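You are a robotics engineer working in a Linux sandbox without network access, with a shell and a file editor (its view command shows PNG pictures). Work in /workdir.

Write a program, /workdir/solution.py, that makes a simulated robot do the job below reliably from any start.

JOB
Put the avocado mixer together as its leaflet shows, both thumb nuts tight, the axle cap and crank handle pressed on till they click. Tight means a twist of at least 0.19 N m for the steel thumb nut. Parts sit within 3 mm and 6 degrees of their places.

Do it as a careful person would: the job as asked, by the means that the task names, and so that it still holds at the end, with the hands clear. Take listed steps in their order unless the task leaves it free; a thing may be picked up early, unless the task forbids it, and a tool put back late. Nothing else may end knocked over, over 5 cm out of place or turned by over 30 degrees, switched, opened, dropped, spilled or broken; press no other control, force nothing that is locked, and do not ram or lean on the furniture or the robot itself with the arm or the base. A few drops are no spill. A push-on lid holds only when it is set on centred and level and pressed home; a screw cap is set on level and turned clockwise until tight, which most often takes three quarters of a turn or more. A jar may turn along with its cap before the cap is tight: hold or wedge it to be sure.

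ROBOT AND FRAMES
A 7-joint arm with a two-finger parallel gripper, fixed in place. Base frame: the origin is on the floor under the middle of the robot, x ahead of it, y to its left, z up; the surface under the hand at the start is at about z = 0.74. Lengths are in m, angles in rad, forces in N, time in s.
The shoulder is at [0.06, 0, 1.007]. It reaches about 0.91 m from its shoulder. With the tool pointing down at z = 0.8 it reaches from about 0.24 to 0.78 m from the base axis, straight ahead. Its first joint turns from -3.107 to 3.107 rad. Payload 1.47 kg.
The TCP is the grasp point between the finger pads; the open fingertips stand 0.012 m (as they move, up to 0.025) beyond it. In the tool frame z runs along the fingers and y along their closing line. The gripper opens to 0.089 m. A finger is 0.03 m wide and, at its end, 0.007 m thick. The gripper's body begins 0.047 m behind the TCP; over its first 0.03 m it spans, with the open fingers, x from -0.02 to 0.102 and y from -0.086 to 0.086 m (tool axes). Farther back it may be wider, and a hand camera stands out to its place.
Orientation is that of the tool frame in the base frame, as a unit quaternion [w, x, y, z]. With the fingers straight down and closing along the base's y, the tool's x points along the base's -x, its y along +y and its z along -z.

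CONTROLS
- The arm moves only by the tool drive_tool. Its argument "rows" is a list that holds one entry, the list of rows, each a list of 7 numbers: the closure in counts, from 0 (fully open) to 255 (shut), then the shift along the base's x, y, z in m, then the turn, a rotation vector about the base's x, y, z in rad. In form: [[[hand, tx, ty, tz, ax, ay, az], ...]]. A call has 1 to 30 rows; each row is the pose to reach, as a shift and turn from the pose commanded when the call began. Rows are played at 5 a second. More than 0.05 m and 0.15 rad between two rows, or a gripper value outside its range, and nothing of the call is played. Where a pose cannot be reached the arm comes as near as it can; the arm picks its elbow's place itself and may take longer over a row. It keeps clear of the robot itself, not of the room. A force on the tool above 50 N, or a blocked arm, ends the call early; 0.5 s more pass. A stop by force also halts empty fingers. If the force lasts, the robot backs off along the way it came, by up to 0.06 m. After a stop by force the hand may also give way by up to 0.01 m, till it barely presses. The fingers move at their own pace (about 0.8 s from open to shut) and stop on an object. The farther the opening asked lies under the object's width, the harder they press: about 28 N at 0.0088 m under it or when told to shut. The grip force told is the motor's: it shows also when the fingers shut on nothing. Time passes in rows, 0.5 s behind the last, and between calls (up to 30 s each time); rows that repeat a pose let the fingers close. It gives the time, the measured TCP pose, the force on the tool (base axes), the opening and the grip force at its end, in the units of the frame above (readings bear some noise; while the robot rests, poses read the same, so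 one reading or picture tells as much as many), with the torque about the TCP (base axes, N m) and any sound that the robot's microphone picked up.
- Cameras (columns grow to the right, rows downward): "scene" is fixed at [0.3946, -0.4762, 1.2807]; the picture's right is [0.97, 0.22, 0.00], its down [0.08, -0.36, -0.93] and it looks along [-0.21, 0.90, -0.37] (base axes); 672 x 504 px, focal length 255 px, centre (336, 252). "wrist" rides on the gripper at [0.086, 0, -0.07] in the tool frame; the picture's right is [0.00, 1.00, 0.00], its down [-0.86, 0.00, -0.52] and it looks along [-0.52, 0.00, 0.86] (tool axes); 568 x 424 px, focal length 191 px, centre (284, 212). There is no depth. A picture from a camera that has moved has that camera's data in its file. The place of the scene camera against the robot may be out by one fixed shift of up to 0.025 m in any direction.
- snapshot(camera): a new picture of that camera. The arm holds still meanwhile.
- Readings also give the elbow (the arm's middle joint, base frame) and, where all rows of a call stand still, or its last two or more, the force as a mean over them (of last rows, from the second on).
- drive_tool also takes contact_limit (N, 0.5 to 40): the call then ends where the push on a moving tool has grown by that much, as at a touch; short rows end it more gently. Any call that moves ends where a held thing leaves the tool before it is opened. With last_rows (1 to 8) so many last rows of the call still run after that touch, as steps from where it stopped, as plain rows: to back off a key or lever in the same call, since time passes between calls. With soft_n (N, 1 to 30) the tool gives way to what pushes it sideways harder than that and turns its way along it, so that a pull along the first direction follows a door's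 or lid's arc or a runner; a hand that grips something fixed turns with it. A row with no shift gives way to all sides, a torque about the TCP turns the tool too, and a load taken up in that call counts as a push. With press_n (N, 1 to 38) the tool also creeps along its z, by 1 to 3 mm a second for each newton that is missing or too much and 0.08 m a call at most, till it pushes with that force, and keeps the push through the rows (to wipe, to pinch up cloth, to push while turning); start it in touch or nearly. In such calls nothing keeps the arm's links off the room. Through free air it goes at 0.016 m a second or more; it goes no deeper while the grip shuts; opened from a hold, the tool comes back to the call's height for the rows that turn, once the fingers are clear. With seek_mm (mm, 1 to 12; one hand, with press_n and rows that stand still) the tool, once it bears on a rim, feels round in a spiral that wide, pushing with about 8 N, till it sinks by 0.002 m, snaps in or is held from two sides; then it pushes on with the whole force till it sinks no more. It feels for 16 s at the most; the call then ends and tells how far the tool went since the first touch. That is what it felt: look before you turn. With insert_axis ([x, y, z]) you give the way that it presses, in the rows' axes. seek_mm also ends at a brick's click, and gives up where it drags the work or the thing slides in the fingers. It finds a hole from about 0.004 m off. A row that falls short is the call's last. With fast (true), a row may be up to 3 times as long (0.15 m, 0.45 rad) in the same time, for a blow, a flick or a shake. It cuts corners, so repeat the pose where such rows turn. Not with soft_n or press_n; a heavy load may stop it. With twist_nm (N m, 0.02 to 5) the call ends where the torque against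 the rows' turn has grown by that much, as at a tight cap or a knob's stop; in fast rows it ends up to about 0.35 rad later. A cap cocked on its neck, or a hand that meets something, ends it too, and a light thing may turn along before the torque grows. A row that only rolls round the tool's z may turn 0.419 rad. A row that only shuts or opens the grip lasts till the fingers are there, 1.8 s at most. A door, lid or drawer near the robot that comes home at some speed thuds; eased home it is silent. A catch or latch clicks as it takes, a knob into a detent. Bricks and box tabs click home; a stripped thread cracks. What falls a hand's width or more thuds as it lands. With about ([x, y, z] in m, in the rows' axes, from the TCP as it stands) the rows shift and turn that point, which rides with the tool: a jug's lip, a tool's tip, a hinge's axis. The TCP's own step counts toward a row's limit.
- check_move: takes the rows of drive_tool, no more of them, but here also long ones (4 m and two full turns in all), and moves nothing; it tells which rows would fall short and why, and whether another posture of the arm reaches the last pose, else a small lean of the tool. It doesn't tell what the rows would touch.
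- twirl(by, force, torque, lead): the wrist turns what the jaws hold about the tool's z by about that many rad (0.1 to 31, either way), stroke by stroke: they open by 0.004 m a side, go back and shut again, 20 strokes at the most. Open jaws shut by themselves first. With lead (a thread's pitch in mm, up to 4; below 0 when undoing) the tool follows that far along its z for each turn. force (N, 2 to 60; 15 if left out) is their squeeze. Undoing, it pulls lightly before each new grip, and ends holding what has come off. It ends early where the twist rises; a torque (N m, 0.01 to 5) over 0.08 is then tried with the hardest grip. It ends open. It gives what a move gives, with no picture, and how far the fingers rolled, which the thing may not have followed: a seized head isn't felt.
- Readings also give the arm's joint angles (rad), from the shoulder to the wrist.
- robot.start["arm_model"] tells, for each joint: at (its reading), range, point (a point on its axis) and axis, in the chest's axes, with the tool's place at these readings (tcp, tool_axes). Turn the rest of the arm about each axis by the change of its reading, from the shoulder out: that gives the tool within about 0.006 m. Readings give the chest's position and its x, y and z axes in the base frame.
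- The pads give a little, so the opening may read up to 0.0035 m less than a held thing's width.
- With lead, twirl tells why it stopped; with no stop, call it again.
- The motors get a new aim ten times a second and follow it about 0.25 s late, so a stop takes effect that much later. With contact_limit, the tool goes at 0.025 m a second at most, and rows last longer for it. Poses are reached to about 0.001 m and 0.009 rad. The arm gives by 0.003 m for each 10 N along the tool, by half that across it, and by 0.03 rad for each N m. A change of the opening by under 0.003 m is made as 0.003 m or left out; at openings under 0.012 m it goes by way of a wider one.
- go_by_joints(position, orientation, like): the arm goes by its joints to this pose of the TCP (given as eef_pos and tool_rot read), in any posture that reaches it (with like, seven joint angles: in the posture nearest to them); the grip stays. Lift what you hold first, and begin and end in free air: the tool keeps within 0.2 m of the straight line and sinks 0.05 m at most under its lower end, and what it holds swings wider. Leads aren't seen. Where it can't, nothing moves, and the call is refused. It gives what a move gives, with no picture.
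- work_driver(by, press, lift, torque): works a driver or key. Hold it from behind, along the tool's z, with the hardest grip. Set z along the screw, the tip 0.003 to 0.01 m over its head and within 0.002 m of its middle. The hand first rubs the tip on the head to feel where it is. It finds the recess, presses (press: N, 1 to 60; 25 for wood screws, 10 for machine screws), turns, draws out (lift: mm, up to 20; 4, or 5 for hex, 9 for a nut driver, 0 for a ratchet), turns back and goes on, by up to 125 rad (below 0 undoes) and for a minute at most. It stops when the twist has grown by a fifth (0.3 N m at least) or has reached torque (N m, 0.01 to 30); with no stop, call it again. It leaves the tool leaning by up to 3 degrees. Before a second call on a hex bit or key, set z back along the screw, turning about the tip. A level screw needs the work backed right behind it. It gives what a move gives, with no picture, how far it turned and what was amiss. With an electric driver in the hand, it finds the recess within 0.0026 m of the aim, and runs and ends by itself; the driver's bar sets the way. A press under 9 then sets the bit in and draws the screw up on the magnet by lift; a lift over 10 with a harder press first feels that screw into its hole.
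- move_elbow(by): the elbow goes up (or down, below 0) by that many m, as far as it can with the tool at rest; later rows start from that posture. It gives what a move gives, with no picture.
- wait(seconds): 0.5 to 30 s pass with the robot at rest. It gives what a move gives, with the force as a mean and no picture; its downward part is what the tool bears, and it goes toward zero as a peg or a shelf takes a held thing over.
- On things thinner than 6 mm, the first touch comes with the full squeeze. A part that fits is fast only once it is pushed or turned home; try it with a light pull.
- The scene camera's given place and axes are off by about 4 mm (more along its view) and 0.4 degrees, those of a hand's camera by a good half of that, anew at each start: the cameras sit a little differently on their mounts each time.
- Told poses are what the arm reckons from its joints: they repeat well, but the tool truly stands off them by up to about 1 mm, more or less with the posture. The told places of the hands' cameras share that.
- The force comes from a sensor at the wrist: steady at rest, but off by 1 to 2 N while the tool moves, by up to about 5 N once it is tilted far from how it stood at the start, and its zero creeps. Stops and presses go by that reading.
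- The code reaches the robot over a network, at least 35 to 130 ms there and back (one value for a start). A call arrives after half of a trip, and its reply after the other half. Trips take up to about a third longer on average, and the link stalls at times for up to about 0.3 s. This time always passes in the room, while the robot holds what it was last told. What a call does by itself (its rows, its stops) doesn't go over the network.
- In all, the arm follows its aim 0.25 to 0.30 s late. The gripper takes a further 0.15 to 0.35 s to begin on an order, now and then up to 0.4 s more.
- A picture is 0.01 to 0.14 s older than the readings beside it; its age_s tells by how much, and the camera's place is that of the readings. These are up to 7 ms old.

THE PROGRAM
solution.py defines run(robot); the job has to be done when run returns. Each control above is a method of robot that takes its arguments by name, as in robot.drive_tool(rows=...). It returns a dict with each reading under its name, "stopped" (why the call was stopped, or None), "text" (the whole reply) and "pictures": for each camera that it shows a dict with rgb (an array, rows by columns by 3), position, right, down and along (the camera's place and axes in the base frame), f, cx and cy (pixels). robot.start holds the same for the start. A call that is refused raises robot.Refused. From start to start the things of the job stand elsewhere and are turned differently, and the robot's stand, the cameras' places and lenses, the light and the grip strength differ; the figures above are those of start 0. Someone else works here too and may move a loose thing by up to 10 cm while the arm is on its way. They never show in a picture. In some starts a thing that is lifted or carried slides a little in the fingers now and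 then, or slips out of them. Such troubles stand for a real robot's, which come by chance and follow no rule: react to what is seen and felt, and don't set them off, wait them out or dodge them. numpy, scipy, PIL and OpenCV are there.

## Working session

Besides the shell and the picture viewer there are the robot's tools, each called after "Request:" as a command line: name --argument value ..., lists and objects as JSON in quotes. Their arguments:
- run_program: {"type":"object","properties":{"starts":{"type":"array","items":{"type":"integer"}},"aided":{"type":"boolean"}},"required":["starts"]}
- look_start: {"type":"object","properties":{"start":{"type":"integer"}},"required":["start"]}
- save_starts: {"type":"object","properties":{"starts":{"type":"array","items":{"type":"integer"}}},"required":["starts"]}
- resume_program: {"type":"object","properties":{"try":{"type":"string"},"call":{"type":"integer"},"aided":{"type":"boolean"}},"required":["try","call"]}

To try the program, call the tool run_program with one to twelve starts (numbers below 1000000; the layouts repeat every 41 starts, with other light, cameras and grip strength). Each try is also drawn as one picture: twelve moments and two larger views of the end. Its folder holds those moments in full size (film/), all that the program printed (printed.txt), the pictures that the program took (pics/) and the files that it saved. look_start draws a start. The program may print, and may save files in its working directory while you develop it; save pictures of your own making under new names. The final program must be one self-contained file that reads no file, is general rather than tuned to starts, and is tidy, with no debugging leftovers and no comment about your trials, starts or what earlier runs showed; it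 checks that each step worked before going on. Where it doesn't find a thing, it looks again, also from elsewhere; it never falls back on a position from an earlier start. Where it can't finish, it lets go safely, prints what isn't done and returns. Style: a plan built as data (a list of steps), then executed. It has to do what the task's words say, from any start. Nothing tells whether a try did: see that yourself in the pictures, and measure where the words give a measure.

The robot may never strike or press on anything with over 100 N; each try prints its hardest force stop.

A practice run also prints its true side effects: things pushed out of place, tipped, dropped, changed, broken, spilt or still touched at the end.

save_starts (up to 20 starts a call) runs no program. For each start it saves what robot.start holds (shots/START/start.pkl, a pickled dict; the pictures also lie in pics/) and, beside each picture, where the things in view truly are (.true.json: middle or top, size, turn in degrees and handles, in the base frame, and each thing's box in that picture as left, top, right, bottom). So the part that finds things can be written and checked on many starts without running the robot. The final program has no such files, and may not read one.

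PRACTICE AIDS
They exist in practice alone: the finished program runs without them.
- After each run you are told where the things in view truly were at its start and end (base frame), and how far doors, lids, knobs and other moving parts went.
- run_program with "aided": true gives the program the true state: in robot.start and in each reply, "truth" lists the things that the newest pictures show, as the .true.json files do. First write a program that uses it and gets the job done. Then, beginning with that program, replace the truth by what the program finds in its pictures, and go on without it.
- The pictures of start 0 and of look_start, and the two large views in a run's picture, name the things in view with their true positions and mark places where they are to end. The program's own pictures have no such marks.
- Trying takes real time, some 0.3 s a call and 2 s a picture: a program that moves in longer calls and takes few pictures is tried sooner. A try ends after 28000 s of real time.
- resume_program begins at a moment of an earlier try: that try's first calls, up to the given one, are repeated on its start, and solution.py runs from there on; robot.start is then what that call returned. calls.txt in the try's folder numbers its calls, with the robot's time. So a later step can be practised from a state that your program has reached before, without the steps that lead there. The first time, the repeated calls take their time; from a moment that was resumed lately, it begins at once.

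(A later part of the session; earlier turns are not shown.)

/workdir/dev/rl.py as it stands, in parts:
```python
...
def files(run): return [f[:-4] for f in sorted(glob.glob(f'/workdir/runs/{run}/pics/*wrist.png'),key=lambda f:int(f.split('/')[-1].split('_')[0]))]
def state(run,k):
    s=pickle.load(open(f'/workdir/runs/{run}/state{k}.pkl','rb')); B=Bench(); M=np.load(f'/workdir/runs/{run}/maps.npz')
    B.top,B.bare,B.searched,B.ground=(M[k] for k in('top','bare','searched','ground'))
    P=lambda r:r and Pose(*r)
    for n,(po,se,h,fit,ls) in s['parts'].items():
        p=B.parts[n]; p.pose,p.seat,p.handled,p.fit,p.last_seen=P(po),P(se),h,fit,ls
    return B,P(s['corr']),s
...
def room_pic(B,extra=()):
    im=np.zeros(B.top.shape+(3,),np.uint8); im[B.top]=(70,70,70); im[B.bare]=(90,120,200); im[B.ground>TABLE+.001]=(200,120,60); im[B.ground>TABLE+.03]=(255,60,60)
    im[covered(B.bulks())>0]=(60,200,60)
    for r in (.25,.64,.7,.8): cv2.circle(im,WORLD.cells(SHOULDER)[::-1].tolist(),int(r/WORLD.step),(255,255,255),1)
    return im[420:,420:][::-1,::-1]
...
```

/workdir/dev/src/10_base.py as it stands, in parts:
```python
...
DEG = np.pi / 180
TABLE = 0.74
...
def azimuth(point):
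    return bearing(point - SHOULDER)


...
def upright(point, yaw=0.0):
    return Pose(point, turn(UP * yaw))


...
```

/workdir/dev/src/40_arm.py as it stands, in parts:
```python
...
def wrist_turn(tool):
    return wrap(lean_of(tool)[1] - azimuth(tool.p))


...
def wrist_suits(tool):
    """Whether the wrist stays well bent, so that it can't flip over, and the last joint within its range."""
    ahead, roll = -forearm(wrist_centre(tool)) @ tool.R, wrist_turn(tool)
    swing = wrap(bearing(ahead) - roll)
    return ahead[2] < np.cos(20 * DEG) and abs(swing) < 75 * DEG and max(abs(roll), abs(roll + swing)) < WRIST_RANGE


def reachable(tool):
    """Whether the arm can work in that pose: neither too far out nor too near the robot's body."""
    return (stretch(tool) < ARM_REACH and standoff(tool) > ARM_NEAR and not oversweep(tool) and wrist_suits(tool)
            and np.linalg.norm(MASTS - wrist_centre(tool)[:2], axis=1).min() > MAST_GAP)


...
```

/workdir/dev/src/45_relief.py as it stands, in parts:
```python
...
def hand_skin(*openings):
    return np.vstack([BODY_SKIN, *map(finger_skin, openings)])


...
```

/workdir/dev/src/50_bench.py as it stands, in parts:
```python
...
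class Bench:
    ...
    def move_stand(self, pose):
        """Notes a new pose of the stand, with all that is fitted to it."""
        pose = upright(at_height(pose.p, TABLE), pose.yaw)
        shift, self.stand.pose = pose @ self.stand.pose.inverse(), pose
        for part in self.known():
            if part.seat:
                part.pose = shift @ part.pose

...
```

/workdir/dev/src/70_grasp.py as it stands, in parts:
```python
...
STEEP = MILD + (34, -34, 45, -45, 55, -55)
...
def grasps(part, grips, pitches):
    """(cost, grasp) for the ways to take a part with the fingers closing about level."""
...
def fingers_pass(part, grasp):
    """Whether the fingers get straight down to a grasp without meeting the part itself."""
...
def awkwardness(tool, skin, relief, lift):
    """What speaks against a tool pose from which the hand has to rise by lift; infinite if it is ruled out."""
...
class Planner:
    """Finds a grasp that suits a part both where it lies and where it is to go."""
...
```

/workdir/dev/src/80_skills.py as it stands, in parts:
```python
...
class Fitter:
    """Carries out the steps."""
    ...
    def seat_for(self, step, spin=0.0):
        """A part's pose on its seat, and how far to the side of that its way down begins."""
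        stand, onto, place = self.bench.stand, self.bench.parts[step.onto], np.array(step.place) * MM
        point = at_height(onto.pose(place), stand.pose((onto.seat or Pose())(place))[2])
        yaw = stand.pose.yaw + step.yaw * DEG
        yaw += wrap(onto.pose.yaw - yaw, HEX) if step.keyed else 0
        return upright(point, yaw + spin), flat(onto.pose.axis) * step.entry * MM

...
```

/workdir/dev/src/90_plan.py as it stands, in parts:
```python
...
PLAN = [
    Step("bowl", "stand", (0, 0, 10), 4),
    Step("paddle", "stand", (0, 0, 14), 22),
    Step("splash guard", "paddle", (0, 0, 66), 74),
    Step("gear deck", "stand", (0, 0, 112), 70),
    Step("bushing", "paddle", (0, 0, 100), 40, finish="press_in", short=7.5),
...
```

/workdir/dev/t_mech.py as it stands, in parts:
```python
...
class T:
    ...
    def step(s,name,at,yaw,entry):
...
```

```bash
cd /workdir/dev; cat > p2.py <<'E'
from rl import *
B,c,s=state('031_start26',15)
F=Fitter.__new__(Fitter); F.bench=B; P=Planner(B); step=PLAN[15]; part=B.parts[step.part]; seat=F.seat_for(step)[0]
print('X stand',B.stand.pose.p.round(3),B.stand.pose.yaw/DEG,'seat',seat.p.round(3),seat.yaw/DEG,'az',azimuth(seat.p)/DEG, 'crank',part.pose.p.round(3),part.pose.yaw/DEG,part.pose.tilt/DEG, azimuth(part.pose.p)/DEG)
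relief=B.relief(part)
seen=set()
for cost,g in sorted(grasps(part,part.grips,STEEP),key=lambda e:e[0]):
    if g.kind in seen: continue
    seen.add(g.kind)
    t=part.pose@g.tool; u=seat@g.tool
    print('X %.1f pitch %.0f'%(cost,np.arctan2(g.tool.R[2,0],-g.tool.R[2,2])/DEG),'pick: roll %.0f lean %.0f'%(wrist_turn(t)/DEG,180-t.tilt/DEG),reachable(t),'%.1f'%awkwardness(t,hand_skin(g.width,g.opened),relief,.035),fingers_pass(part,g),'| seat: roll %.0f'%(wrist_turn(u)/DEG),reachable(u),wrist_suits(u),'%.1f'%awkwardness(u,hand_skin(g.width,g.eased),relief,.05))
E
python p2.py | grep '^X'; grep -n "== 15" -A14 ../runs/031_start26/log.txt | cut -c1-170
```

```text
X stand [ 0.599 -0.096  0.74 ] 163.85236219661428 seat [ 0.537 -0.079  0.908] -11.186541755019578 az -9.35213372492446 crank [0.533 0.206 0.743] -150.59665082561511 19.204880924271148 23.536826873403168
X 0.1 pitch 0 pick: roll 6 lean 19 False inf True | seat: roll 178 False False inf
X 0.2 pitch 0 pick: roll 6 lean 19 False inf True | seat: roll 178 False False inf
X 0.2 pitch 0 pick: roll 6 lean 19 False inf True | seat: roll 178 False False inf
X 0.3 pitch 0 pick: roll 6 lean 19 False inf True | seat: roll 178 False False inf
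X 0.3 pitch 0 pick: roll 6 lean 19 False inf True | seat: roll 178 False False inf
X 0.3 pitch 0 pick: roll 6 lean 19 False inf True | seat: roll 178 False False inf
X 0.4 pitch 0 pick: roll 6 lean 19 False inf True | seat: roll 178 False False inf
X 0.4 pitch 0 pick: roll 6 lean 19 False inf True | seat: roll 178 False False inf
X 0.5 pitch 0 pick: roll 6 lean 19 False inf True | seat: roll 178 False False inf
X 0.5 pitch 0 pick: roll 6 lean 19 False inf True | seat: roll 178 False False inf
X 0.5 pitch 0 pick: roll 6 lean 19 False inf True | seat: roll 178 False False inf
X 0.5 pitch 0 pick: roll 6 lean 19 False inf True | seat: roll 178 False False inf
X 0.6 pitch 0 pick: roll 6 lean 19 False inf True | seat: roll 178 False False inf
X 0.7 pitch -8 pick: roll 6 lean 11 True 0.0 True | seat: roll 178 False False inf
X 0.7 pitch 8 pick: roll -174 lean 11 False inf True | seat: roll -2 True True 2.5
X 0.8 pitch -8 pick: roll 6 lean 11 True 0.0 True | seat: roll 178 False False inf
X 0.8 pitch 8 pick: roll -174 lean 11 False inf True | seat: roll -2 True True 2.5
X 0.8 pitch 0 pick: roll 6 lean 19 False inf True | seat: roll 178 False False inf
X 0.8 pitch 0 pick: roll 6 lean 19 False inf True | seat: roll 178 False False inf
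X 0.9 pitch -8 pick: roll 6 lean 11 True 0.0 True | seat: roll 178 False False inf
X 0.9 pitch 8 pick: roll -174 lean 11 False inf True | seat: roll -2 True True 2.5
X 0.9 pitch -8 pick: roll 6 lean 11 True 0.0 True | seat: roll 178 False False inf
X 0.9 pitch 8 pick: roll -174 lean 11 False inf True | seat: roll -2 True True 2.5
X 0.9 pitch -8 pick: roll 6 lean 11 True 0.0 True | seat: roll 178 False False inf
X 0.9 pitch 8 pick: roll -174 lean 11 False inf True | seat: roll -2 True True 2.5
X 0.9 pitch -8 pick: roll 6 lean 11 True 0.0 True | seat: roll 178 False False inf
X 0.9 pitch 8 pick: roll -174 lean 11 False inf True | seat: roll -2 True True 2.5
X 1.0 pitch -8 pick: roll 6 lean 11 True 0.0 True | seat: roll 178 False False inf
X 1.0 pitch 8 pick: roll -174 lean 11 False inf True | seat: roll -2 True True 2.5
X 1.0 pitch -8 pick: roll 6 lean 11 True 0.0 True | seat: roll 178 False False inf
X 1.0 pitch 8 pick: roll -174 lean 11 False inf True | seat: roll -2 True True inf
X 1.1 pitch -8 pick: roll 6 lean 11 True 0.0 True | seat: roll 178 False False inf
X 1.1 pitch 8 pick: roll -174 lean 11 False inf True | seat: roll -2 True True 2.5
X 1.1 pitch -8 pick: roll 6 lean 11 True 0.0 True | seat: roll 178 False False inf
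X 1.1 pitch 8 pick: roll -174 lean 11 False inf True | seat: roll -2 True True 6.9
X 1.2 pitch -8 pick: roll 6 lean 11 True 0.0 True | seat: roll 178 False False inf
X 1.2 pitch 8 pick: roll -174 lean 11 False inf True | seat: roll -2 True True 2.5
X 1.2 pitch -8 pick: roll 6 lean 11 True 0.0 True | seat: roll 178 False False inf
X 1.2 pitch 8 pick: roll -174 lean 11 False inf True | seat: roll -2 True True inf
X 1.2 pitch -8 pick: roll 6 lean 11 True 0.0 True | seat: roll 178 False False inf
X 1.2 pitch 8 pick: roll -174 lean 11 False inf True | seat: roll -2 True True 2.5
X 1.4 pitch -8 pick: roll 6 lean 11 True 0.0 True | seat: roll 178 False False inf
X 1.4 pitch 8 pick: roll -174 lean 11 False inf True | seat: roll -2 True True 2.5
X 1.4 pitch -16 pick: roll 6 lean 3 True 0.0 True | seat: roll 178 False False inf
X 1.4 pitch 16 pick: roll -174 lean 3 False inf True | seat: roll -2 True True 2.5
X 1.4 pitch -8 pick: roll 6 lean 11 True 0.0 True | seat: roll 178 False False inf
X 1.4 pitch 8 pick: roll -174 lean 11 False inf True | seat: roll -2 True True 2.5
X 1.4 pitch -16 pick: roll 6 lean 3 True 0.0 True | seat: roll 178 False False inf
X 1.4 pitch 16 pick: roll -174 lean 3 False inf True | seat: roll -2 True True 2.5
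X 1.4 pitch -16 pick: roll 6 lean 3 True 0.0 True | seat: roll 178 False False inf
X 1.4 pitch 16 pick: roll -174 lean 3 False inf True | seat: roll -2 True True 2.5
X 1.4 pitch -8 pick: roll 6 lean 11 True 0.0 True | seat: roll 178 False False inf
X 1.4 pitch 8 pick: roll -174 lean 11 False inf True | seat: roll -2 True True 2.5
X 1.5 pitch -16 pick: roll 6 lean 3 True 0.0 True | seat: roll 178 False False inf
X 1.5 pitch 16 pick: roll -174 lean 3 False inf True | seat: roll -2 True True 2.5
X 1.5 pitch -16 pick: roll 6 lean 3 True 0.0 True | seat: roll 178 False False inf
X 1.5 pitch 16 pick: roll -174 lean 3 False inf True | seat: roll -2 True True 2.5
X 1.5 pitch -16 pick: roll 6 lean 3 True 0.0 True | seat: roll 178 False False inf
X 1.5 pitch 16 pick: roll -174 lean 3 False inf True | seat: roll -2 True True inf
X 1.6 pitch -16 pick: roll 6 lean 3 True 0.0 True | seat: roll 178 False False inf
X 1.6 pitch 16 pick: roll -174 lean 3 False inf True | seat: roll -2 True True 2.5
X 1.7 pitch -16 pick: roll 6 lean 3 True 0.0 True | seat: roll 178 False False inf
X 1.7 pitch 16 pick: roll -174 lean 3 False inf True | seat: roll -2 True True 2.5
X 1.8 pitch -16 pick: roll 6 lean 3 True 0.0 True | seat: roll 178 False False inf
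X 1.8 pitch 16 pick: roll -174 lean 3 False inf True | seat: roll -2 True True inf
X 1.8 pitch -16 pick: roll 6 lean 3 True 0.0 True | seat: roll 178 False False inf
X 1.8 pitch 16 pick: roll -174 lean 3 False inf True | seat: roll -2 True True inf
X 1.8 pitch -16 pick: roll 6 lean 3 True 0.0 True | seat: roll 178 False False inf
X 1.8 pitch 16 pick: roll -174 lean 3 False inf True | seat: roll -2 True True 2.5
X 1.8 pitch -16 pick: roll 6 lean 3 True 0.0 True | seat: roll 178 False False inf
X 1.8 pitch 16 pick: roll -174 lean 3 False inf True | seat: roll -2 True True 2.5
X 1.9 pitch -16 pick: roll 6 lean 3 True 0.0 True | seat: roll 178 False False inf
X 1.9 pitch 16 pick: roll -174 lean 3 False inf True | seat: roll -2 True True 2.5
X 1.9 pitch -16 pick: roll 6 lean 3 True 0.0 True | seat: roll 178 False False inf
X 1.9 pitch 16 pick: roll -174 lean 3 False inf True | seat: roll -2 True True inf
X 1.9 pitch -16 pick: roll 6 lean 3 True 0.0 True | seat: roll 178 False False inf
X 1.9 pitch 16 pick: roll -174 lean 3 False inf True | seat: roll -2 True True 2.5
X 2.0 pitch -16 pick: roll 6 lean 3 True 0.0 True | seat: roll 178 False False inf
X 2.0 pitch 16 pick: roll -174 lean 3 False inf True | seat: roll -2 True True 2.5
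X 2.0 pitch -16 pick: roll 6 lean 3 True 0.0 True | seat: roll 178 False False inf
X 2.0 pitch 16 pick: roll -174 lean 3 False inf True | seat: roll -2 True True inf
X 2.1 pitch 24 pick: roll -174 lean 5 False inf True | seat: roll -2 True True 2.5
X 2.1 pitch -24 pick: roll 6 lean 5 True 0.0 True | seat: roll 178 False False inf
X 2.1 pitch 24 pick: roll -174 lean 5 False inf True | seat: roll -2 True True 2.5
X 2.1 pitch -24 pick: roll 6 lean 5 True 0.0 True | seat: roll 178 False False inf
X 2.1 pitch 16 pick: roll -174 lean 3 False inf True | seat: roll -2 True True 2.5
X 2.1 pitch -16 pick: roll 6 lean 3 True 0.0 True | seat: roll 178 False False inf
X 2.1 pitch 16 pick: roll -174 lean 3 False inf True | seat: roll -2 True True 2.5
X 2.1 pitch -16 pick: roll 6 lean 3 True 0.0 True | seat: roll 178 False False inf
X 2.1 pitch 24 pick: roll -174 lean 5 False inf True | seat: roll -2 True True 2.5
X 2.1 pitch -24 pick: roll 6 lean 5 True 0.0 True | seat: roll 178 False False inf
X 2.2 pitch 24 pick: roll -174 lean 5 False inf True | seat: roll -2 True True 2.5
X 2.2 pitch -24 pick: roll 6 lean 5 True 0.0 True | seat: roll 178 False False inf
X 2.2 pitch 24 pick: roll -174 lean 5 False inf True | seat: roll -2 True True 5.0
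X 2.2 pitch -24 pick: roll 6 lean 5 True 0.0 True | seat: roll 178 False False inf
X 2.3 pitch 24 pick: roll -174 lean 5 False inf True | seat: roll -2 True True 2.5
X 2.3 pitch -24 pick: roll 6 lean 5 True 0.0 True | seat: roll 178 False False inf
X 2.3 pitch 24 pick: roll -174 lean 5 False inf True | seat: roll -2 True True inf
X 2.3 pitch -24 pick: roll 6 lean 5 True 0.0 True | seat: roll 178 False False inf
X 2.3 pitch 24 pick: roll -174 lean 5 False inf True | seat: roll -2 True True 2.5
X 2.3 pitch -24 pick: roll 6 lean 5 True 0.0 True | seat: roll 178 False False inf
X 2.4 pitch 24 pick: roll -174 lean 5 False inf True | seat: roll -2 True True 2.5
X 2.4 pitch -24 pick: roll 6 lean 5 True 0.0 True | seat: roll 178 False False inf
X 2.4 pitch 24 pick: roll -174 lean 5 False inf True | seat: roll -2 True True 2.5
X 2.4 pitch -24 pick: roll 6 lean 5 True 0.0 True | seat: roll 178 False False inf
X 2.5 pitch 24 pick: roll -174 lean 5 False inf True | seat: roll -2 True True 2.5
X 2.5 pitch -24 pick: roll 6 lean 5 True 0.0 True | seat: roll 178 False False inf
X 2.5 pitch 24 pick: roll -174 lean 5 False inf True | seat: roll -2 True True 2.5
X 2.5 pitch -24 pick: roll 6 lean 5 True 0.0 True | seat: roll 178 False False inf
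X 2.5 pitch 24 pick: roll -174 lean 5 False inf True | seat: roll -2 True True inf
X 2.5 pitch -24 pick: roll 6 lean 5 True 0.0 True | seat: roll 178 False False inf
X 2.6 pitch 24 pick: roll -174 lean 5 False inf True | seat: roll -2 True True inf
X 2.6 pitch -24 pick: roll 6 lean 5 True 0.0 True | seat: roll 178 False False inf
X 2.6 pitch 24 pick: roll -174 lean 5 False inf True | seat: roll -2 True True 2.5
X 2.6 pitch -24 pick: roll 6 lean 5 True 0.0 True | seat: roll 178 False False inf
X 2.7 pitch 24 pick: roll -174 lean 5 False inf True | seat: roll -2 True True inf
X 2.7 pitch -24 pick: roll 6 lean 5 True 0.0 True | seat: roll 178 False False inf
X 2.7 pitch 24 pick: roll -174 lean 5 False inf True | seat: roll -2 True True 2.5
X 2.7 pitch -24 pick: roll 6 lean 5 True 0.0 True | seat: roll 178 False False inf
X 2.9 pitch 24 pick: roll -174 lean 5 False inf True | seat: roll -2 True True 6.5
X 2.9 pitch -24 pick: roll 6 lean 5 True 0.0 True | seat: roll 178 False False inf
X 2.9 pitch 34 pick: roll -174 lean 15 False inf True | seat: roll -2 True True 2.5
X 2.9 pitch -34 pick: roll 6 lean 15 True 0.0 True | seat: roll 178 False False inf
X 3.0 pitch 34 pick: roll -174 lean 15 False inf True | seat: roll -2 True True 2.5
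X 3.0 pitch -34 pick: roll 6 lean 15 True 0.0 True | seat: roll 178 False False inf
X 3.0 pitch 24 pick: roll -174 lean 5 False inf True | seat: roll -2 True True 2.5
X 3.0 pitch -24 pick: roll 6 lean 5 True 0.0 True | seat: roll 178 False False inf
X 3.0 pitch 34 pick: roll -174 lean 15 False inf True | seat: roll -2 True True inf
X 3.0 pitch -34 pick: roll 6 lean 15 True 0.0 True | seat: roll 178 False False inf
X 3.0 pitch 34 pick: roll -174 lean 15 False inf True | seat: roll -2 True True inf
X 3.0 pitch -34 pick: roll 6 lean 15 True 0.0 True | seat: roll 178 False False inf
X 3.1 pitch 34 pick: roll -174 lean 15 False inf True | seat: roll -2 True True 2.5
X 3.1 pitch -34 pick: roll 6 lean 15 True 0.0 True | seat: roll 178 False False inf
X 3.2 pitch 34 pick: roll -174 lean 15 False inf True | seat: roll -2 True True 2.5
X 3.2 pitch -34 pick: roll 6 lean 15 True 0.0 True | seat: roll 178 False False inf
X 3.2 pitch 34 pick: roll -174 lean 15 False inf True | seat: roll -2 True True 2.5
X 3.2 pitch -34 pick: roll 6 lean 15 True 0.0 True | seat: roll 178 False False inf
X 3.2 pitch 34 pick: roll -174 lean 15 False inf True | seat: roll -2 True True 2.5
X 3.2 pitch -34 pick: roll 6 lean 15 True 0.0 True | seat: roll 178 False False inf
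X 3.2 pitch 34 pick: roll -174 lean 15 False inf True | seat: roll -2 True True 2.5
X 3.2 pitch -34 pick: roll 6 lean 15 True 0.0 True | seat: roll 178 False False inf
X 3.2 pitch 45 pick: roll -174 lean 26 False inf True | seat: roll -2 False False inf
X 3.2 pitch -45 pick: roll 6 lean 26 True 0.0 True | seat: roll 178 False False inf
X 3.3 pitch 34 pick: roll -174 lean 15 False inf True | seat: roll -2 False False inf
X 3.3 pitch -34 pick: roll 6 lean 15 True 0.0 True | seat: roll 178 False False inf
X 3.3 pitch 45 pick: roll -174 lean 26 False inf True | seat: roll -2 False False inf
X 3.3 pitch -45 pick: roll 6 lean 26 True 0.0 True | seat: roll 178 False False inf
X 3.3 pitch 34 pick: roll -174 lean 15 False inf True | seat: roll -2 True True 2.5
X 3.3 pitch -34 pick: roll 6 lean 15 True 0.0 True | seat: roll 178 False False inf
X 3.4 pitch 45 pick: roll -174 lean 26 False inf True | seat: roll -2 False False inf
X 3.4 pitch -45 pick: roll 6 lean 26 True 0.0 True | seat: roll 178 False False inf
X 3.4 pitch 55 pick: roll -174 lean 36 False inf True | seat: roll -2 False False inf
X 3.4 pitch -55 pick: roll 6 lean 36 True 0.0 True | seat: roll 178 False False inf
X 3.4 pitch 45 pick: roll -174 lean 26 False inf True | seat: roll -2 False False inf
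X 3.4 pitch -45 pick: roll 6 lean 26 True 0.0 True | seat: roll 178 False False inf
X 3.4 pitch 45 pick: roll -174 lean 26 False inf True | seat: roll -2 False False inf
X 3.4 pitch -45 pick: roll 6 lean 26 True 0.0 True | seat: roll 178 False False inf
X 3.4 pitch 45 pick: roll -174 lean 26 False inf True | seat: roll -2 False False inf
X 3.4 pitch -45 pick: roll 6 lean 26 True 0.0 True | seat: roll 178 False False inf
X 3.4 pitch 34 pick: roll -174 lean 15 False inf True | seat: roll -2 True True 2.5
X 3.4 pitch -34 pick: roll 6 lean 15 True 0.0 True | seat: roll 178 False False inf
X 3.4 pitch 45 pick: roll -174 lean 26 False inf True | seat: roll -2 False False inf
X 3.4 pitch -45 pick: roll 6 lean 26 True 0.0 True | seat: roll 178 False False inf
X 3.4 pitch 45 pick: roll -174 lean 26 False inf True | seat: roll -2 False False inf
X 3.4 pitch -45 pick: roll 6 lean 26 True 0.0 True | seat: roll 178 False False inf
X 3.5 pitch 34 pick: roll -174 lean 15 False inf True | seat: roll -2 True True 2.5
X 3.5 pitch -34 pick: roll 6 lean 15 True 0.0 True | seat: roll 178 False False inf
X 3.5 pitch 55 pick: roll -174 lean 36 False inf True | seat: roll -2 False False inf
X 3.5 pitch -55 pick: roll 6 lean 36 True 0.0 True | seat: roll 178 False False inf
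X 3.5 pitch 34 pick: roll -174 lean 15 False inf True | seat: roll -2 True True 2.5
X 3.5 pitch -34 pick: roll 6 lean 15 True 0.0 True | seat: roll 178 False False inf
X 3.5 pitch 45 pick: roll -174 lean 26 False inf True | seat: roll -2 False False inf
X 3.5 pitch -45 pick: roll 6 lean 26 True 0.0 True | seat: roll 178 False False inf
X 3.5 pitch 45 pick: roll -174 lean 26 False inf True | seat: roll -2 False False inf
X 3.5 pitch -45 pick: roll 6 lean 26 True 0.0 True | seat: roll 178 False False inf
X 3.5 pitch 34 pick: roll -174 lean 15 False inf True | seat: roll -2 False False inf
X 3.5 pitch -34 pick: roll 6 lean 15 True 0.0 True | seat: roll 178 False False inf
X 3.5 pitch 55 pick: roll -174 lean 36 False inf True | seat: roll -2 False False inf
X 3.5 pitch -55 pick: roll 6 lean 36 True 0.0 True | seat: roll 178 False False inf
X 3.5 pitch 55 pick: roll -174 lean 36 False inf True | seat: roll -2 False False inf
X 3.5 pitch -55 pick: roll 6 lean 36 True 0.0 True | seat: roll 178 False False inf
X 3.6 pitch 34 pick: roll -174 lean 15 False inf True | seat: roll -2 False False inf
X 3.6 pitch -34 pick: roll 6 lean 15 True 0.0 True | seat: roll 178 False False inf
X 3.6 pitch 55 pick: roll -174 lean 36 False inf True | seat: roll -2 False False inf
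X 3.6 pitch -55 pick: roll 6 lean 36 True 0.0 True | seat: roll 178 False False inf
X 3.6 pitch 55 pick: roll -174 lean 36 False inf True | seat: roll -2 False False inf
X 3.6 pitch -55 pick: roll 6 lean 36 True 0.0 True | seat: roll 178 False False inf
X 3.6 pitch 55 pick: roll -174 lean 36 False inf True | seat: roll -2 False False inf
X 3.6 pitch -55 pick: roll 6 lean 36 True 0.0 True | seat: roll 178 False False inf
X 3.6 pitch 55 pick: roll -174 lean 36 False inf True | seat: roll -2 False False inf
X 3.6 pitch -55 pick: roll 6 lean 36 True 0.0 True | seat: roll 178 False False inf
X 3.6 pitch 34 pick: roll -174 lean 15 False inf True | seat: roll -2 True True inf
X 3.6 pitch -34 pick: roll 6 lean 15 True 0.0 True | seat: roll 178 False False inf
X 3.7 pitch 55 pick: roll -174 lean 36 False inf True | seat: roll -2 False False inf
X 3.7 pitch -55 pick: roll 6 lean 36 True 0.0 True | seat: roll 178 False False inf
X 3.7 pitch 45 pick: roll -174 lean 26 False inf True | seat: roll -2 False False inf
X 3.7 pitch -45 pick: roll 6 lean 26 True 5.4 True | seat: roll 178 False False inf
X 3.7 pitch 45 pick: roll -174 lean 26 False inf True | seat: roll -2 False False inf
X 3.7 pitch -45 pick: roll 6 lean 26 True 0.0 True | seat: roll 178 False False inf
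X 3.7 pitch 45 pick: roll -174 lean 26 False inf True | seat: roll -2 False False inf
X 3.7 pitch -45 pick: roll 6 lean 26 True 0.0 True | seat: roll 178 False False inf
X 3.7 pitch 45 pick: roll -174 lean 26 False inf True | seat: roll -2 False False inf
X 3.7 pitch -45 pick: roll 6 lean 26 True 0.0 True | seat: roll 178 False False inf
X 3.7 pitch 55 pick: roll -174 lean 36 False inf True | seat: roll -2 False False inf
X 3.7 pitch -55 pick: roll 6 lean 36 True 0.0 True | seat: roll 178 False False inf
X 3.8 pitch 34 pick: roll -174 lean 15 False inf True | seat: roll -2 True True inf
X 3.8 pitch -34 pick: roll 6 lean 15 True 0.0 True | seat: roll 178 False False inf
X 3.8 pitch 55 pick: roll -174 lean 36 False inf True | seat: roll -2 False False inf
X 3.8 pitch -55 pick: roll 6 lean 36 True 0.0 True | seat: roll 178 False False inf
X 3.8 pitch 34 pick: roll -174 lean 15 False inf True | seat: roll -2 True True 2.5
X 3.8 pitch -34 pick: roll 6 lean 15 True 0.0 True | seat: roll 178 False False inf
X 3.9 pitch 55 pick: roll -174 lean 36 False inf True | seat: roll -2 False False inf
X 3.9 pitch -55 pick: roll 6 lean 36 True 0.0 True | seat: roll 178 False False inf
X 3.9 pitch 45 pick: roll -174 lean 26 False inf True | seat: roll -2 False False inf
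X 3.9 pitch -45 pick: roll 6 lean 26 True 0.0 True | seat: roll 178 False False inf
X 3.9 pitch 55 pick: roll -174 lean 36 False inf True | seat: roll -2 False False inf
X 3.9 pitch -55 pick: roll 6 lean 36 True 0.0 True | seat: roll 178 False False inf
X 4.0 pitch 55 pick: roll -174 lean 36 False inf True | seat: roll -2 False False inf
X 4.0 pitch -55 pick: roll 6 lean 36 True inf True | seat: roll 178 False False inf
X 4.0 pitch 45 pick: roll -174 lean 26 False inf True | seat: roll -2 False False inf
X 4.0 pitch -45 pick: roll 6 lean 26 True 0.0 True | seat: roll 178 False False inf
X 4.0 pitch -45 pick: roll 6 lean 26 True 0.0 True | seat: roll 178 False False inf
X 4.0 pitch 45 pick: roll -174 lean 26 False inf True | seat: roll -2 False False inf
X 4.1 pitch -45 pick: roll 6 lean 26 True 0.0 True | seat: roll 178 False False inf
X 4.1 pitch 45 pick: roll -174 lean 26 False inf True | seat: roll -2 False False inf
X 4.2 pitch -55 pick: roll 6 lean 36 True inf True | seat: roll 178 False False inf
X 4.2 pitch 55 pick: roll -174 lean 36 False inf True | seat: roll -2 False False inf
X 4.2 pitch -45 pick: roll 6 lean 26 True 0.0 True | seat: roll 178 False False inf
X 4.2 pitch 45 pick: roll -174 lean 26 False inf True | seat: roll -2 False False inf
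X 4.2 pitch -55 pick: roll 6 lean 36 True 0.0 True | seat: roll 178 False False inf
X 4.2 pitch 55 pick: roll -174 lean 36 False inf True | seat: roll -2 False False inf
X 4.2 pitch -55 pick: roll 6 lean 36 True inf True | seat: roll 178 False False inf
X 4.2 pitch 55 pick: roll -174 lean 36 False inf True | seat: roll -2 False False inf
X 4.3 pitch -55 pick: roll 6 lean 36 True 0.0 True | seat: roll 178 False False inf
X 4.3 pitch 55 pick: roll -174 lean 36 False inf True | seat: roll -2 False False inf
X 4.4 pitch -55 pick: roll 6 lean 36 True 0.0 True | seat: roll 178 False False inf
X 4.4 pitch 55 pick: roll -174 lean 36 False inf True | seat: roll -2 False False inf
312:== 15 crank arm call 650 t=1045 cpu=64
313-   search crank arm 0.53
314-   located c654 p112 [0.506 0.19  0.756] r 0.48 fit 0.62 
315-   plan crank arm 7 inf
316-   plan crank arm 31 0.8 pitch -8 20 [ 0.  0. 17.] roll 6 8
317-   there? 0.59 of 0.59, fit 0.62 [0.8 0.  0. ]
318-   picked w 20.0 [-0.  -0.  -0.4] [ 0.9 -0.7 -0.6]
319-   search crank arm 0.47
320-   located c667 p115 [0.517 0.177 0.754] r 0.49 fit 0.58 
321-   plan crank arm 7 inf
322-   plan crank arm 13 inf
323-   plan crank arm 31 0.8 pitch -8 20 [ 0.  0. 17.] roll 10 9
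324-   there? 0.58 of 0.58, fit 0.58 [ 0.  -0.8  0. ]
325-   picked w 20.0 [0.1 0.  0.2] [ 0.8 -0.7 -0.5]
326-   search crank arm 0.48
```

```bash
cd /workdir/runs/031_start24; grep -n "DRAG\|pulls\|== \|located\|plan " log.txt | sed -n 1,60p | cut -c1-150 | grep -v "^.*plan \(bowl\|paddle\|splash\)"; ls pics | tail -3
```

```text
7:pulls 200 [(-1, 180), (-1, 210), (-1, 240), (-1, 240)]
9:   DRAG -1 [0.5923 0.5144] 52.8 [-0.0431 -0.0298] tool 133
11:   DRAGGED [0.5554 0.4795] 48.1
12:pulls 149 [(1, 150), (1, 120), (1, 150), (-1, 0), (-1, 330), (-1, 330), (-1, 330), (1, 150), (1, 150), (1, 180), (1, 150), (1, 180), (-1, 330), (1,
14:   DRAG 1 [0.5554 0.4795] 48.1 [-0.0305  0.0278] tool 45
16:   DRAGGED [0.5405 0.496 ] 59.2
17:pulls 148 [(-1, 330), (-1, 0), (-1, 330), (-1, 330), (1, 150), (1, 150), (1, 150), (1, 180), (1, 180), (1, 180), (-1, 330)]
19:   DRAG -1 [0.5405 0.496 ] 59.2 [ 0.0495 -0.0225] tool 74
21:   DRAGGED [0.5671 0.4835] 73.1
22:pulls 149 [(1, 150), (1, 150), (1, 150), (1, 180), (1, 180), (-1, 0), (1, 210)]
24:   DRAG 1 [0.5671 0.4835] 73.1 [-0.0552  0.0246] tool 62
26:   DRAGGED [0.5399 0.5042] 89.3
27:pulls 132 [(1, 180), (1, 180), (-1, 330)]
29:   DRAG 1 [0.5399 0.5042] 89.3 [-0.0304  0.0012] tool 81
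31:   DRAGGED [0.5237 0.5064] 97.4
32:pulls 115 []
33:== 0 bowl call 93 t=211 cpu=46
35:   located c97 p27 [0.505 0.688 0.778] r 0.82 fit 0.74 
46:== 1 paddle call 113 t=255 cpu=48
47:   located c117 p33 [0.296 0.557 0.82 ] r 0.61 fit 0.64 
58:== 2 splash guard call 133 t=286 cpu=50
60:   located c137 p39 [0.676 0.366 0.752] r 0.72 fit 0.70 
71:== 3 gear deck call 153 t=319 cpu=52
72:pulls 115 [(-1, 240), (-1, 240), (-1, 240), (-1, 240), (-1, 240), (-1, 240), (-1, 240), (-1, 270)]
74:   DRAG -1 [0.5237 0.5067] -82.7 [-0.0374 -0.0438] tool 38
76:   DRAGGED [0.5083 0.4686] -69.8
77:pulls 58 [(-1, 240), (-1, 240), (-1, 240), (-1, 210)]
79:   DRAG -1 [0.5083 0.4686] -69.8 [-0.0387 -0.0419] tool 99
81:   DRAGGED [0.4925 0.4405] -54.7
82:pulls 3 []
86:   located c189 p53 [0.48  0.306 0.761] r 0.52 fit 0.67 
87:   plan gear deck 7 inf
88:   plan gear deck 31 inf
89:   plan gear deck 13 inf
91:pulls 3 []
93:   located c194 p55 [0.48  0.306 0.761] r 0.52 fit 0.65 
94:   plan gear deck 7 inf
95:   plan gear deck 31 inf
96:   plan gear deck 13 inf
98:pulls 3 []
100:   located c199 p57 [0.48  0.306 0.761] r 0.52 fit 0.67 
101:   plan gear deck 7 inf
102:   plan gear deck 31 inf
103:   plan gear deck 13 inf
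105:pulls 3 []
107:   located c204 p59 [0.48  0.306 0.761] r 0.52 fit 0.66 
108:   plan gear deck 7 inf
109:   plan gear deck 31 inf
110:   plan gear deck 13 inf
112:pulls 3 []
114:   located c209 p61 [0.48  0.306 0.761] r 0.52 fit 0.64 
115:   plan gear deck 7 inf
116:   plan gear deck 31 inf
117:   plan gear deck 13 inf
244_wrist.png
246_wrist.json
246_wrist.png
```

```bash
cd /workdir/dev; cat > p3.py <<'E'
from rl import *
run='031_start24'
B,c,s=state(run,3)
a=room_pic(B)
B.move_stand(upright(np.array([.4925,.4405,TABLE]),-54.7*DEG))
d=B.parts['gear deck']; print('X',d.pose.p.round(3),d.pose.yaw/DEG, B.parts['top plate'].pose.p.round(3))
b=room_pic(B)
fs=files(run)
ims=[cv2.imread(fs[k]+'.png')[...,::-1] for k in (45,51)]
h=424
r=lambda im:cv2.resize(np.ascontiguousarray(im[150:500,120:470]),(h,h),interpolation=cv2.INTER_NEAREST)
print('X',a.shape)
out=np.vstack([np.hstack([ims[0],r(a)]),np.hstack([ims[1],r(b)])])
cv2.imwrite('/tmp/a.png',out[...,::-1])
E
python p3.py | grep '^X'
```

```text
X [0.489 0.339 0.756] -39.70469509969098 [0.442 0.282 0.755]
X (561, 561, 3)
```

View /tmp/a.png

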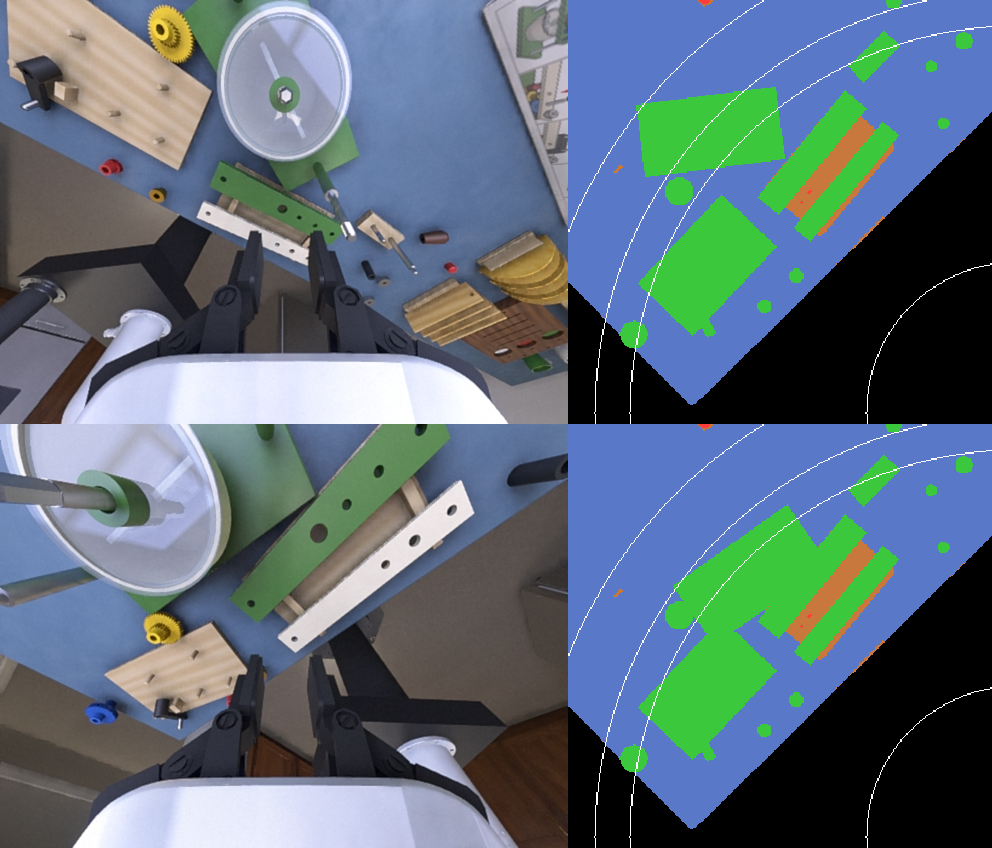

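```bash
cd /workdir/runs/031_start28; sed -n '/== 13/,$p' log.txt | head -42 | cut -c1-170; cd /workdir/dev; cat > p4.py <<'E'
from rl import *
run='031_start28'
B,c,s=state(run,13)
for n in ('first nut','second nut','stand'): print('X',n,B.parts[n].pose.p.round(3),B.parts[n].pose.yaw/DEG)
print('X',s['pics'])
E
python p4.py | grep '^X'
```

```text
== 13 first nut call 404 t=695 cpu=65
   search first nut 0.66
   located c408 p105 [0.738 0.101 0.747] r 0.69 fit 0.77 
   plan first nut 7 1.3 pitch 0 26 [0.  0.  8.4] roll -24 -7
   there? 0.63 of 0.63, fit 0.77 [ 0.8 -0.8  0. ]
   picked w 25.5 [-0.2  0.   0. ] [-0.  -0.   0.8]
     >> 414 heard thud
     >> 414 stopped in row 13: the held thing left the tool; the commanded pose is now the measured one
  TROUBLE it slipped out of the fingers
   stand jump 0.1 fit 0.59
   seated? 0.18 0.19 [ 1.5 -1.8 -3. ] [ 0.3 -0.7 40.4] tilt 0.8
   seat c420 p108  stand 
   search first nut 0.17
   not at first nut [0.589 0.368 0.747] 1
   search first nut 0.63
   located c436 p116 [0.46  0.172 0.747] r 0.44 fit 0.73 
   plan first nut 7 inf
   plan first nut 31 inf
   plan first nut 31 inf
   plan first nut 31 inf
   plan first nut 13 inf
  TROUBLE there is no way to take it to its place
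   search first nut 0.71
   located c441 p118 [0.459 0.172 0.746] r 0.43 fit 0.80 
   plan first nut 7 inf
   plan first nut 31 inf
   plan first nut 31 inf
   plan first nut 31 inf
   plan first nut 13 inf
  TROUBLE there is no way to take it to its place
   search first nut 0.71
   located c446 p120 [0.459 0.172 0.746] r 0.43 fit 0.82 
   plan first nut 7 inf
   plan first nut 31 inf
   plan first nut 31 inf
   plan first nut 31 inf
   plan first nut 13 inf
  TROUBLE there is no way to take it to its place
   search first nut 0.74
   located c451 p122 [0.459 0.172 0.745] r 0.43 fit 0.84 
   plan first nut 7 inf
   plan first nut 31 inf
X first nut [0.737 0.101 0.74 ] 3.150059850580007e-11
X second nut [0.46  0.172 0.74 ] -4.704443201784517e-11
X stand [0.491 0.449 0.74 ] -42.07309927031311
X 103
```

```bash
cd /workdir/dev; cat > p4.py <<'E'
from rl import *
run='031_start28'
fs=files(run)
print('X',fs[0],len(fs))
ims=[cv2.imread(fs[k-(0 if fs[0].split('/')[-1].startswith('000') else 1)]+'.png') for k in (107,108,109,110,113,114)]
cv2.imwrite('/tmp/a.png',np.vstack([np.hstack(ims[:3]),np.hstack(ims[3:])]))
E
python p4.py | grep '^X'; ls ../runs/031_start28 ../runs/031_start28/film; sed -n 410,416p ../runs/031_start28/calls.txt | cut -c1-200
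```

```text
X /workdir/runs/031_start28/pics/000_wrist 123
../runs/031_start28:
calls.txt
film
film.png
log.txt
maps.npz
pics
printed.txt
shots.pkl
solution.py
state0.pkl
state1.pkl
state10.pkl
state11.pkl
state12.pkl
state13.pkl
state2.pkl
state3.pkl
state4.pkl
state5.pkl
state6.pkl
state7.pkl
state8.pkl
state9.pkl

../runs/031_start28/film:
00_0s.png
01_25s.png
02_86s.png
03_136s.png
04_170s.png
05_217s.png
06_273s.png
07_340s.png
08_422s.png
09_582s.png
10_717s.png
11_883s.png
410 704.8 s snapshot
411 706.7 s drive_tool
412 708.0 s drive_tool
413 710.7 s drive_tool
414 714.0 s drive_tool
415 715.7 s wait
416 717.1 s drive_tool
```

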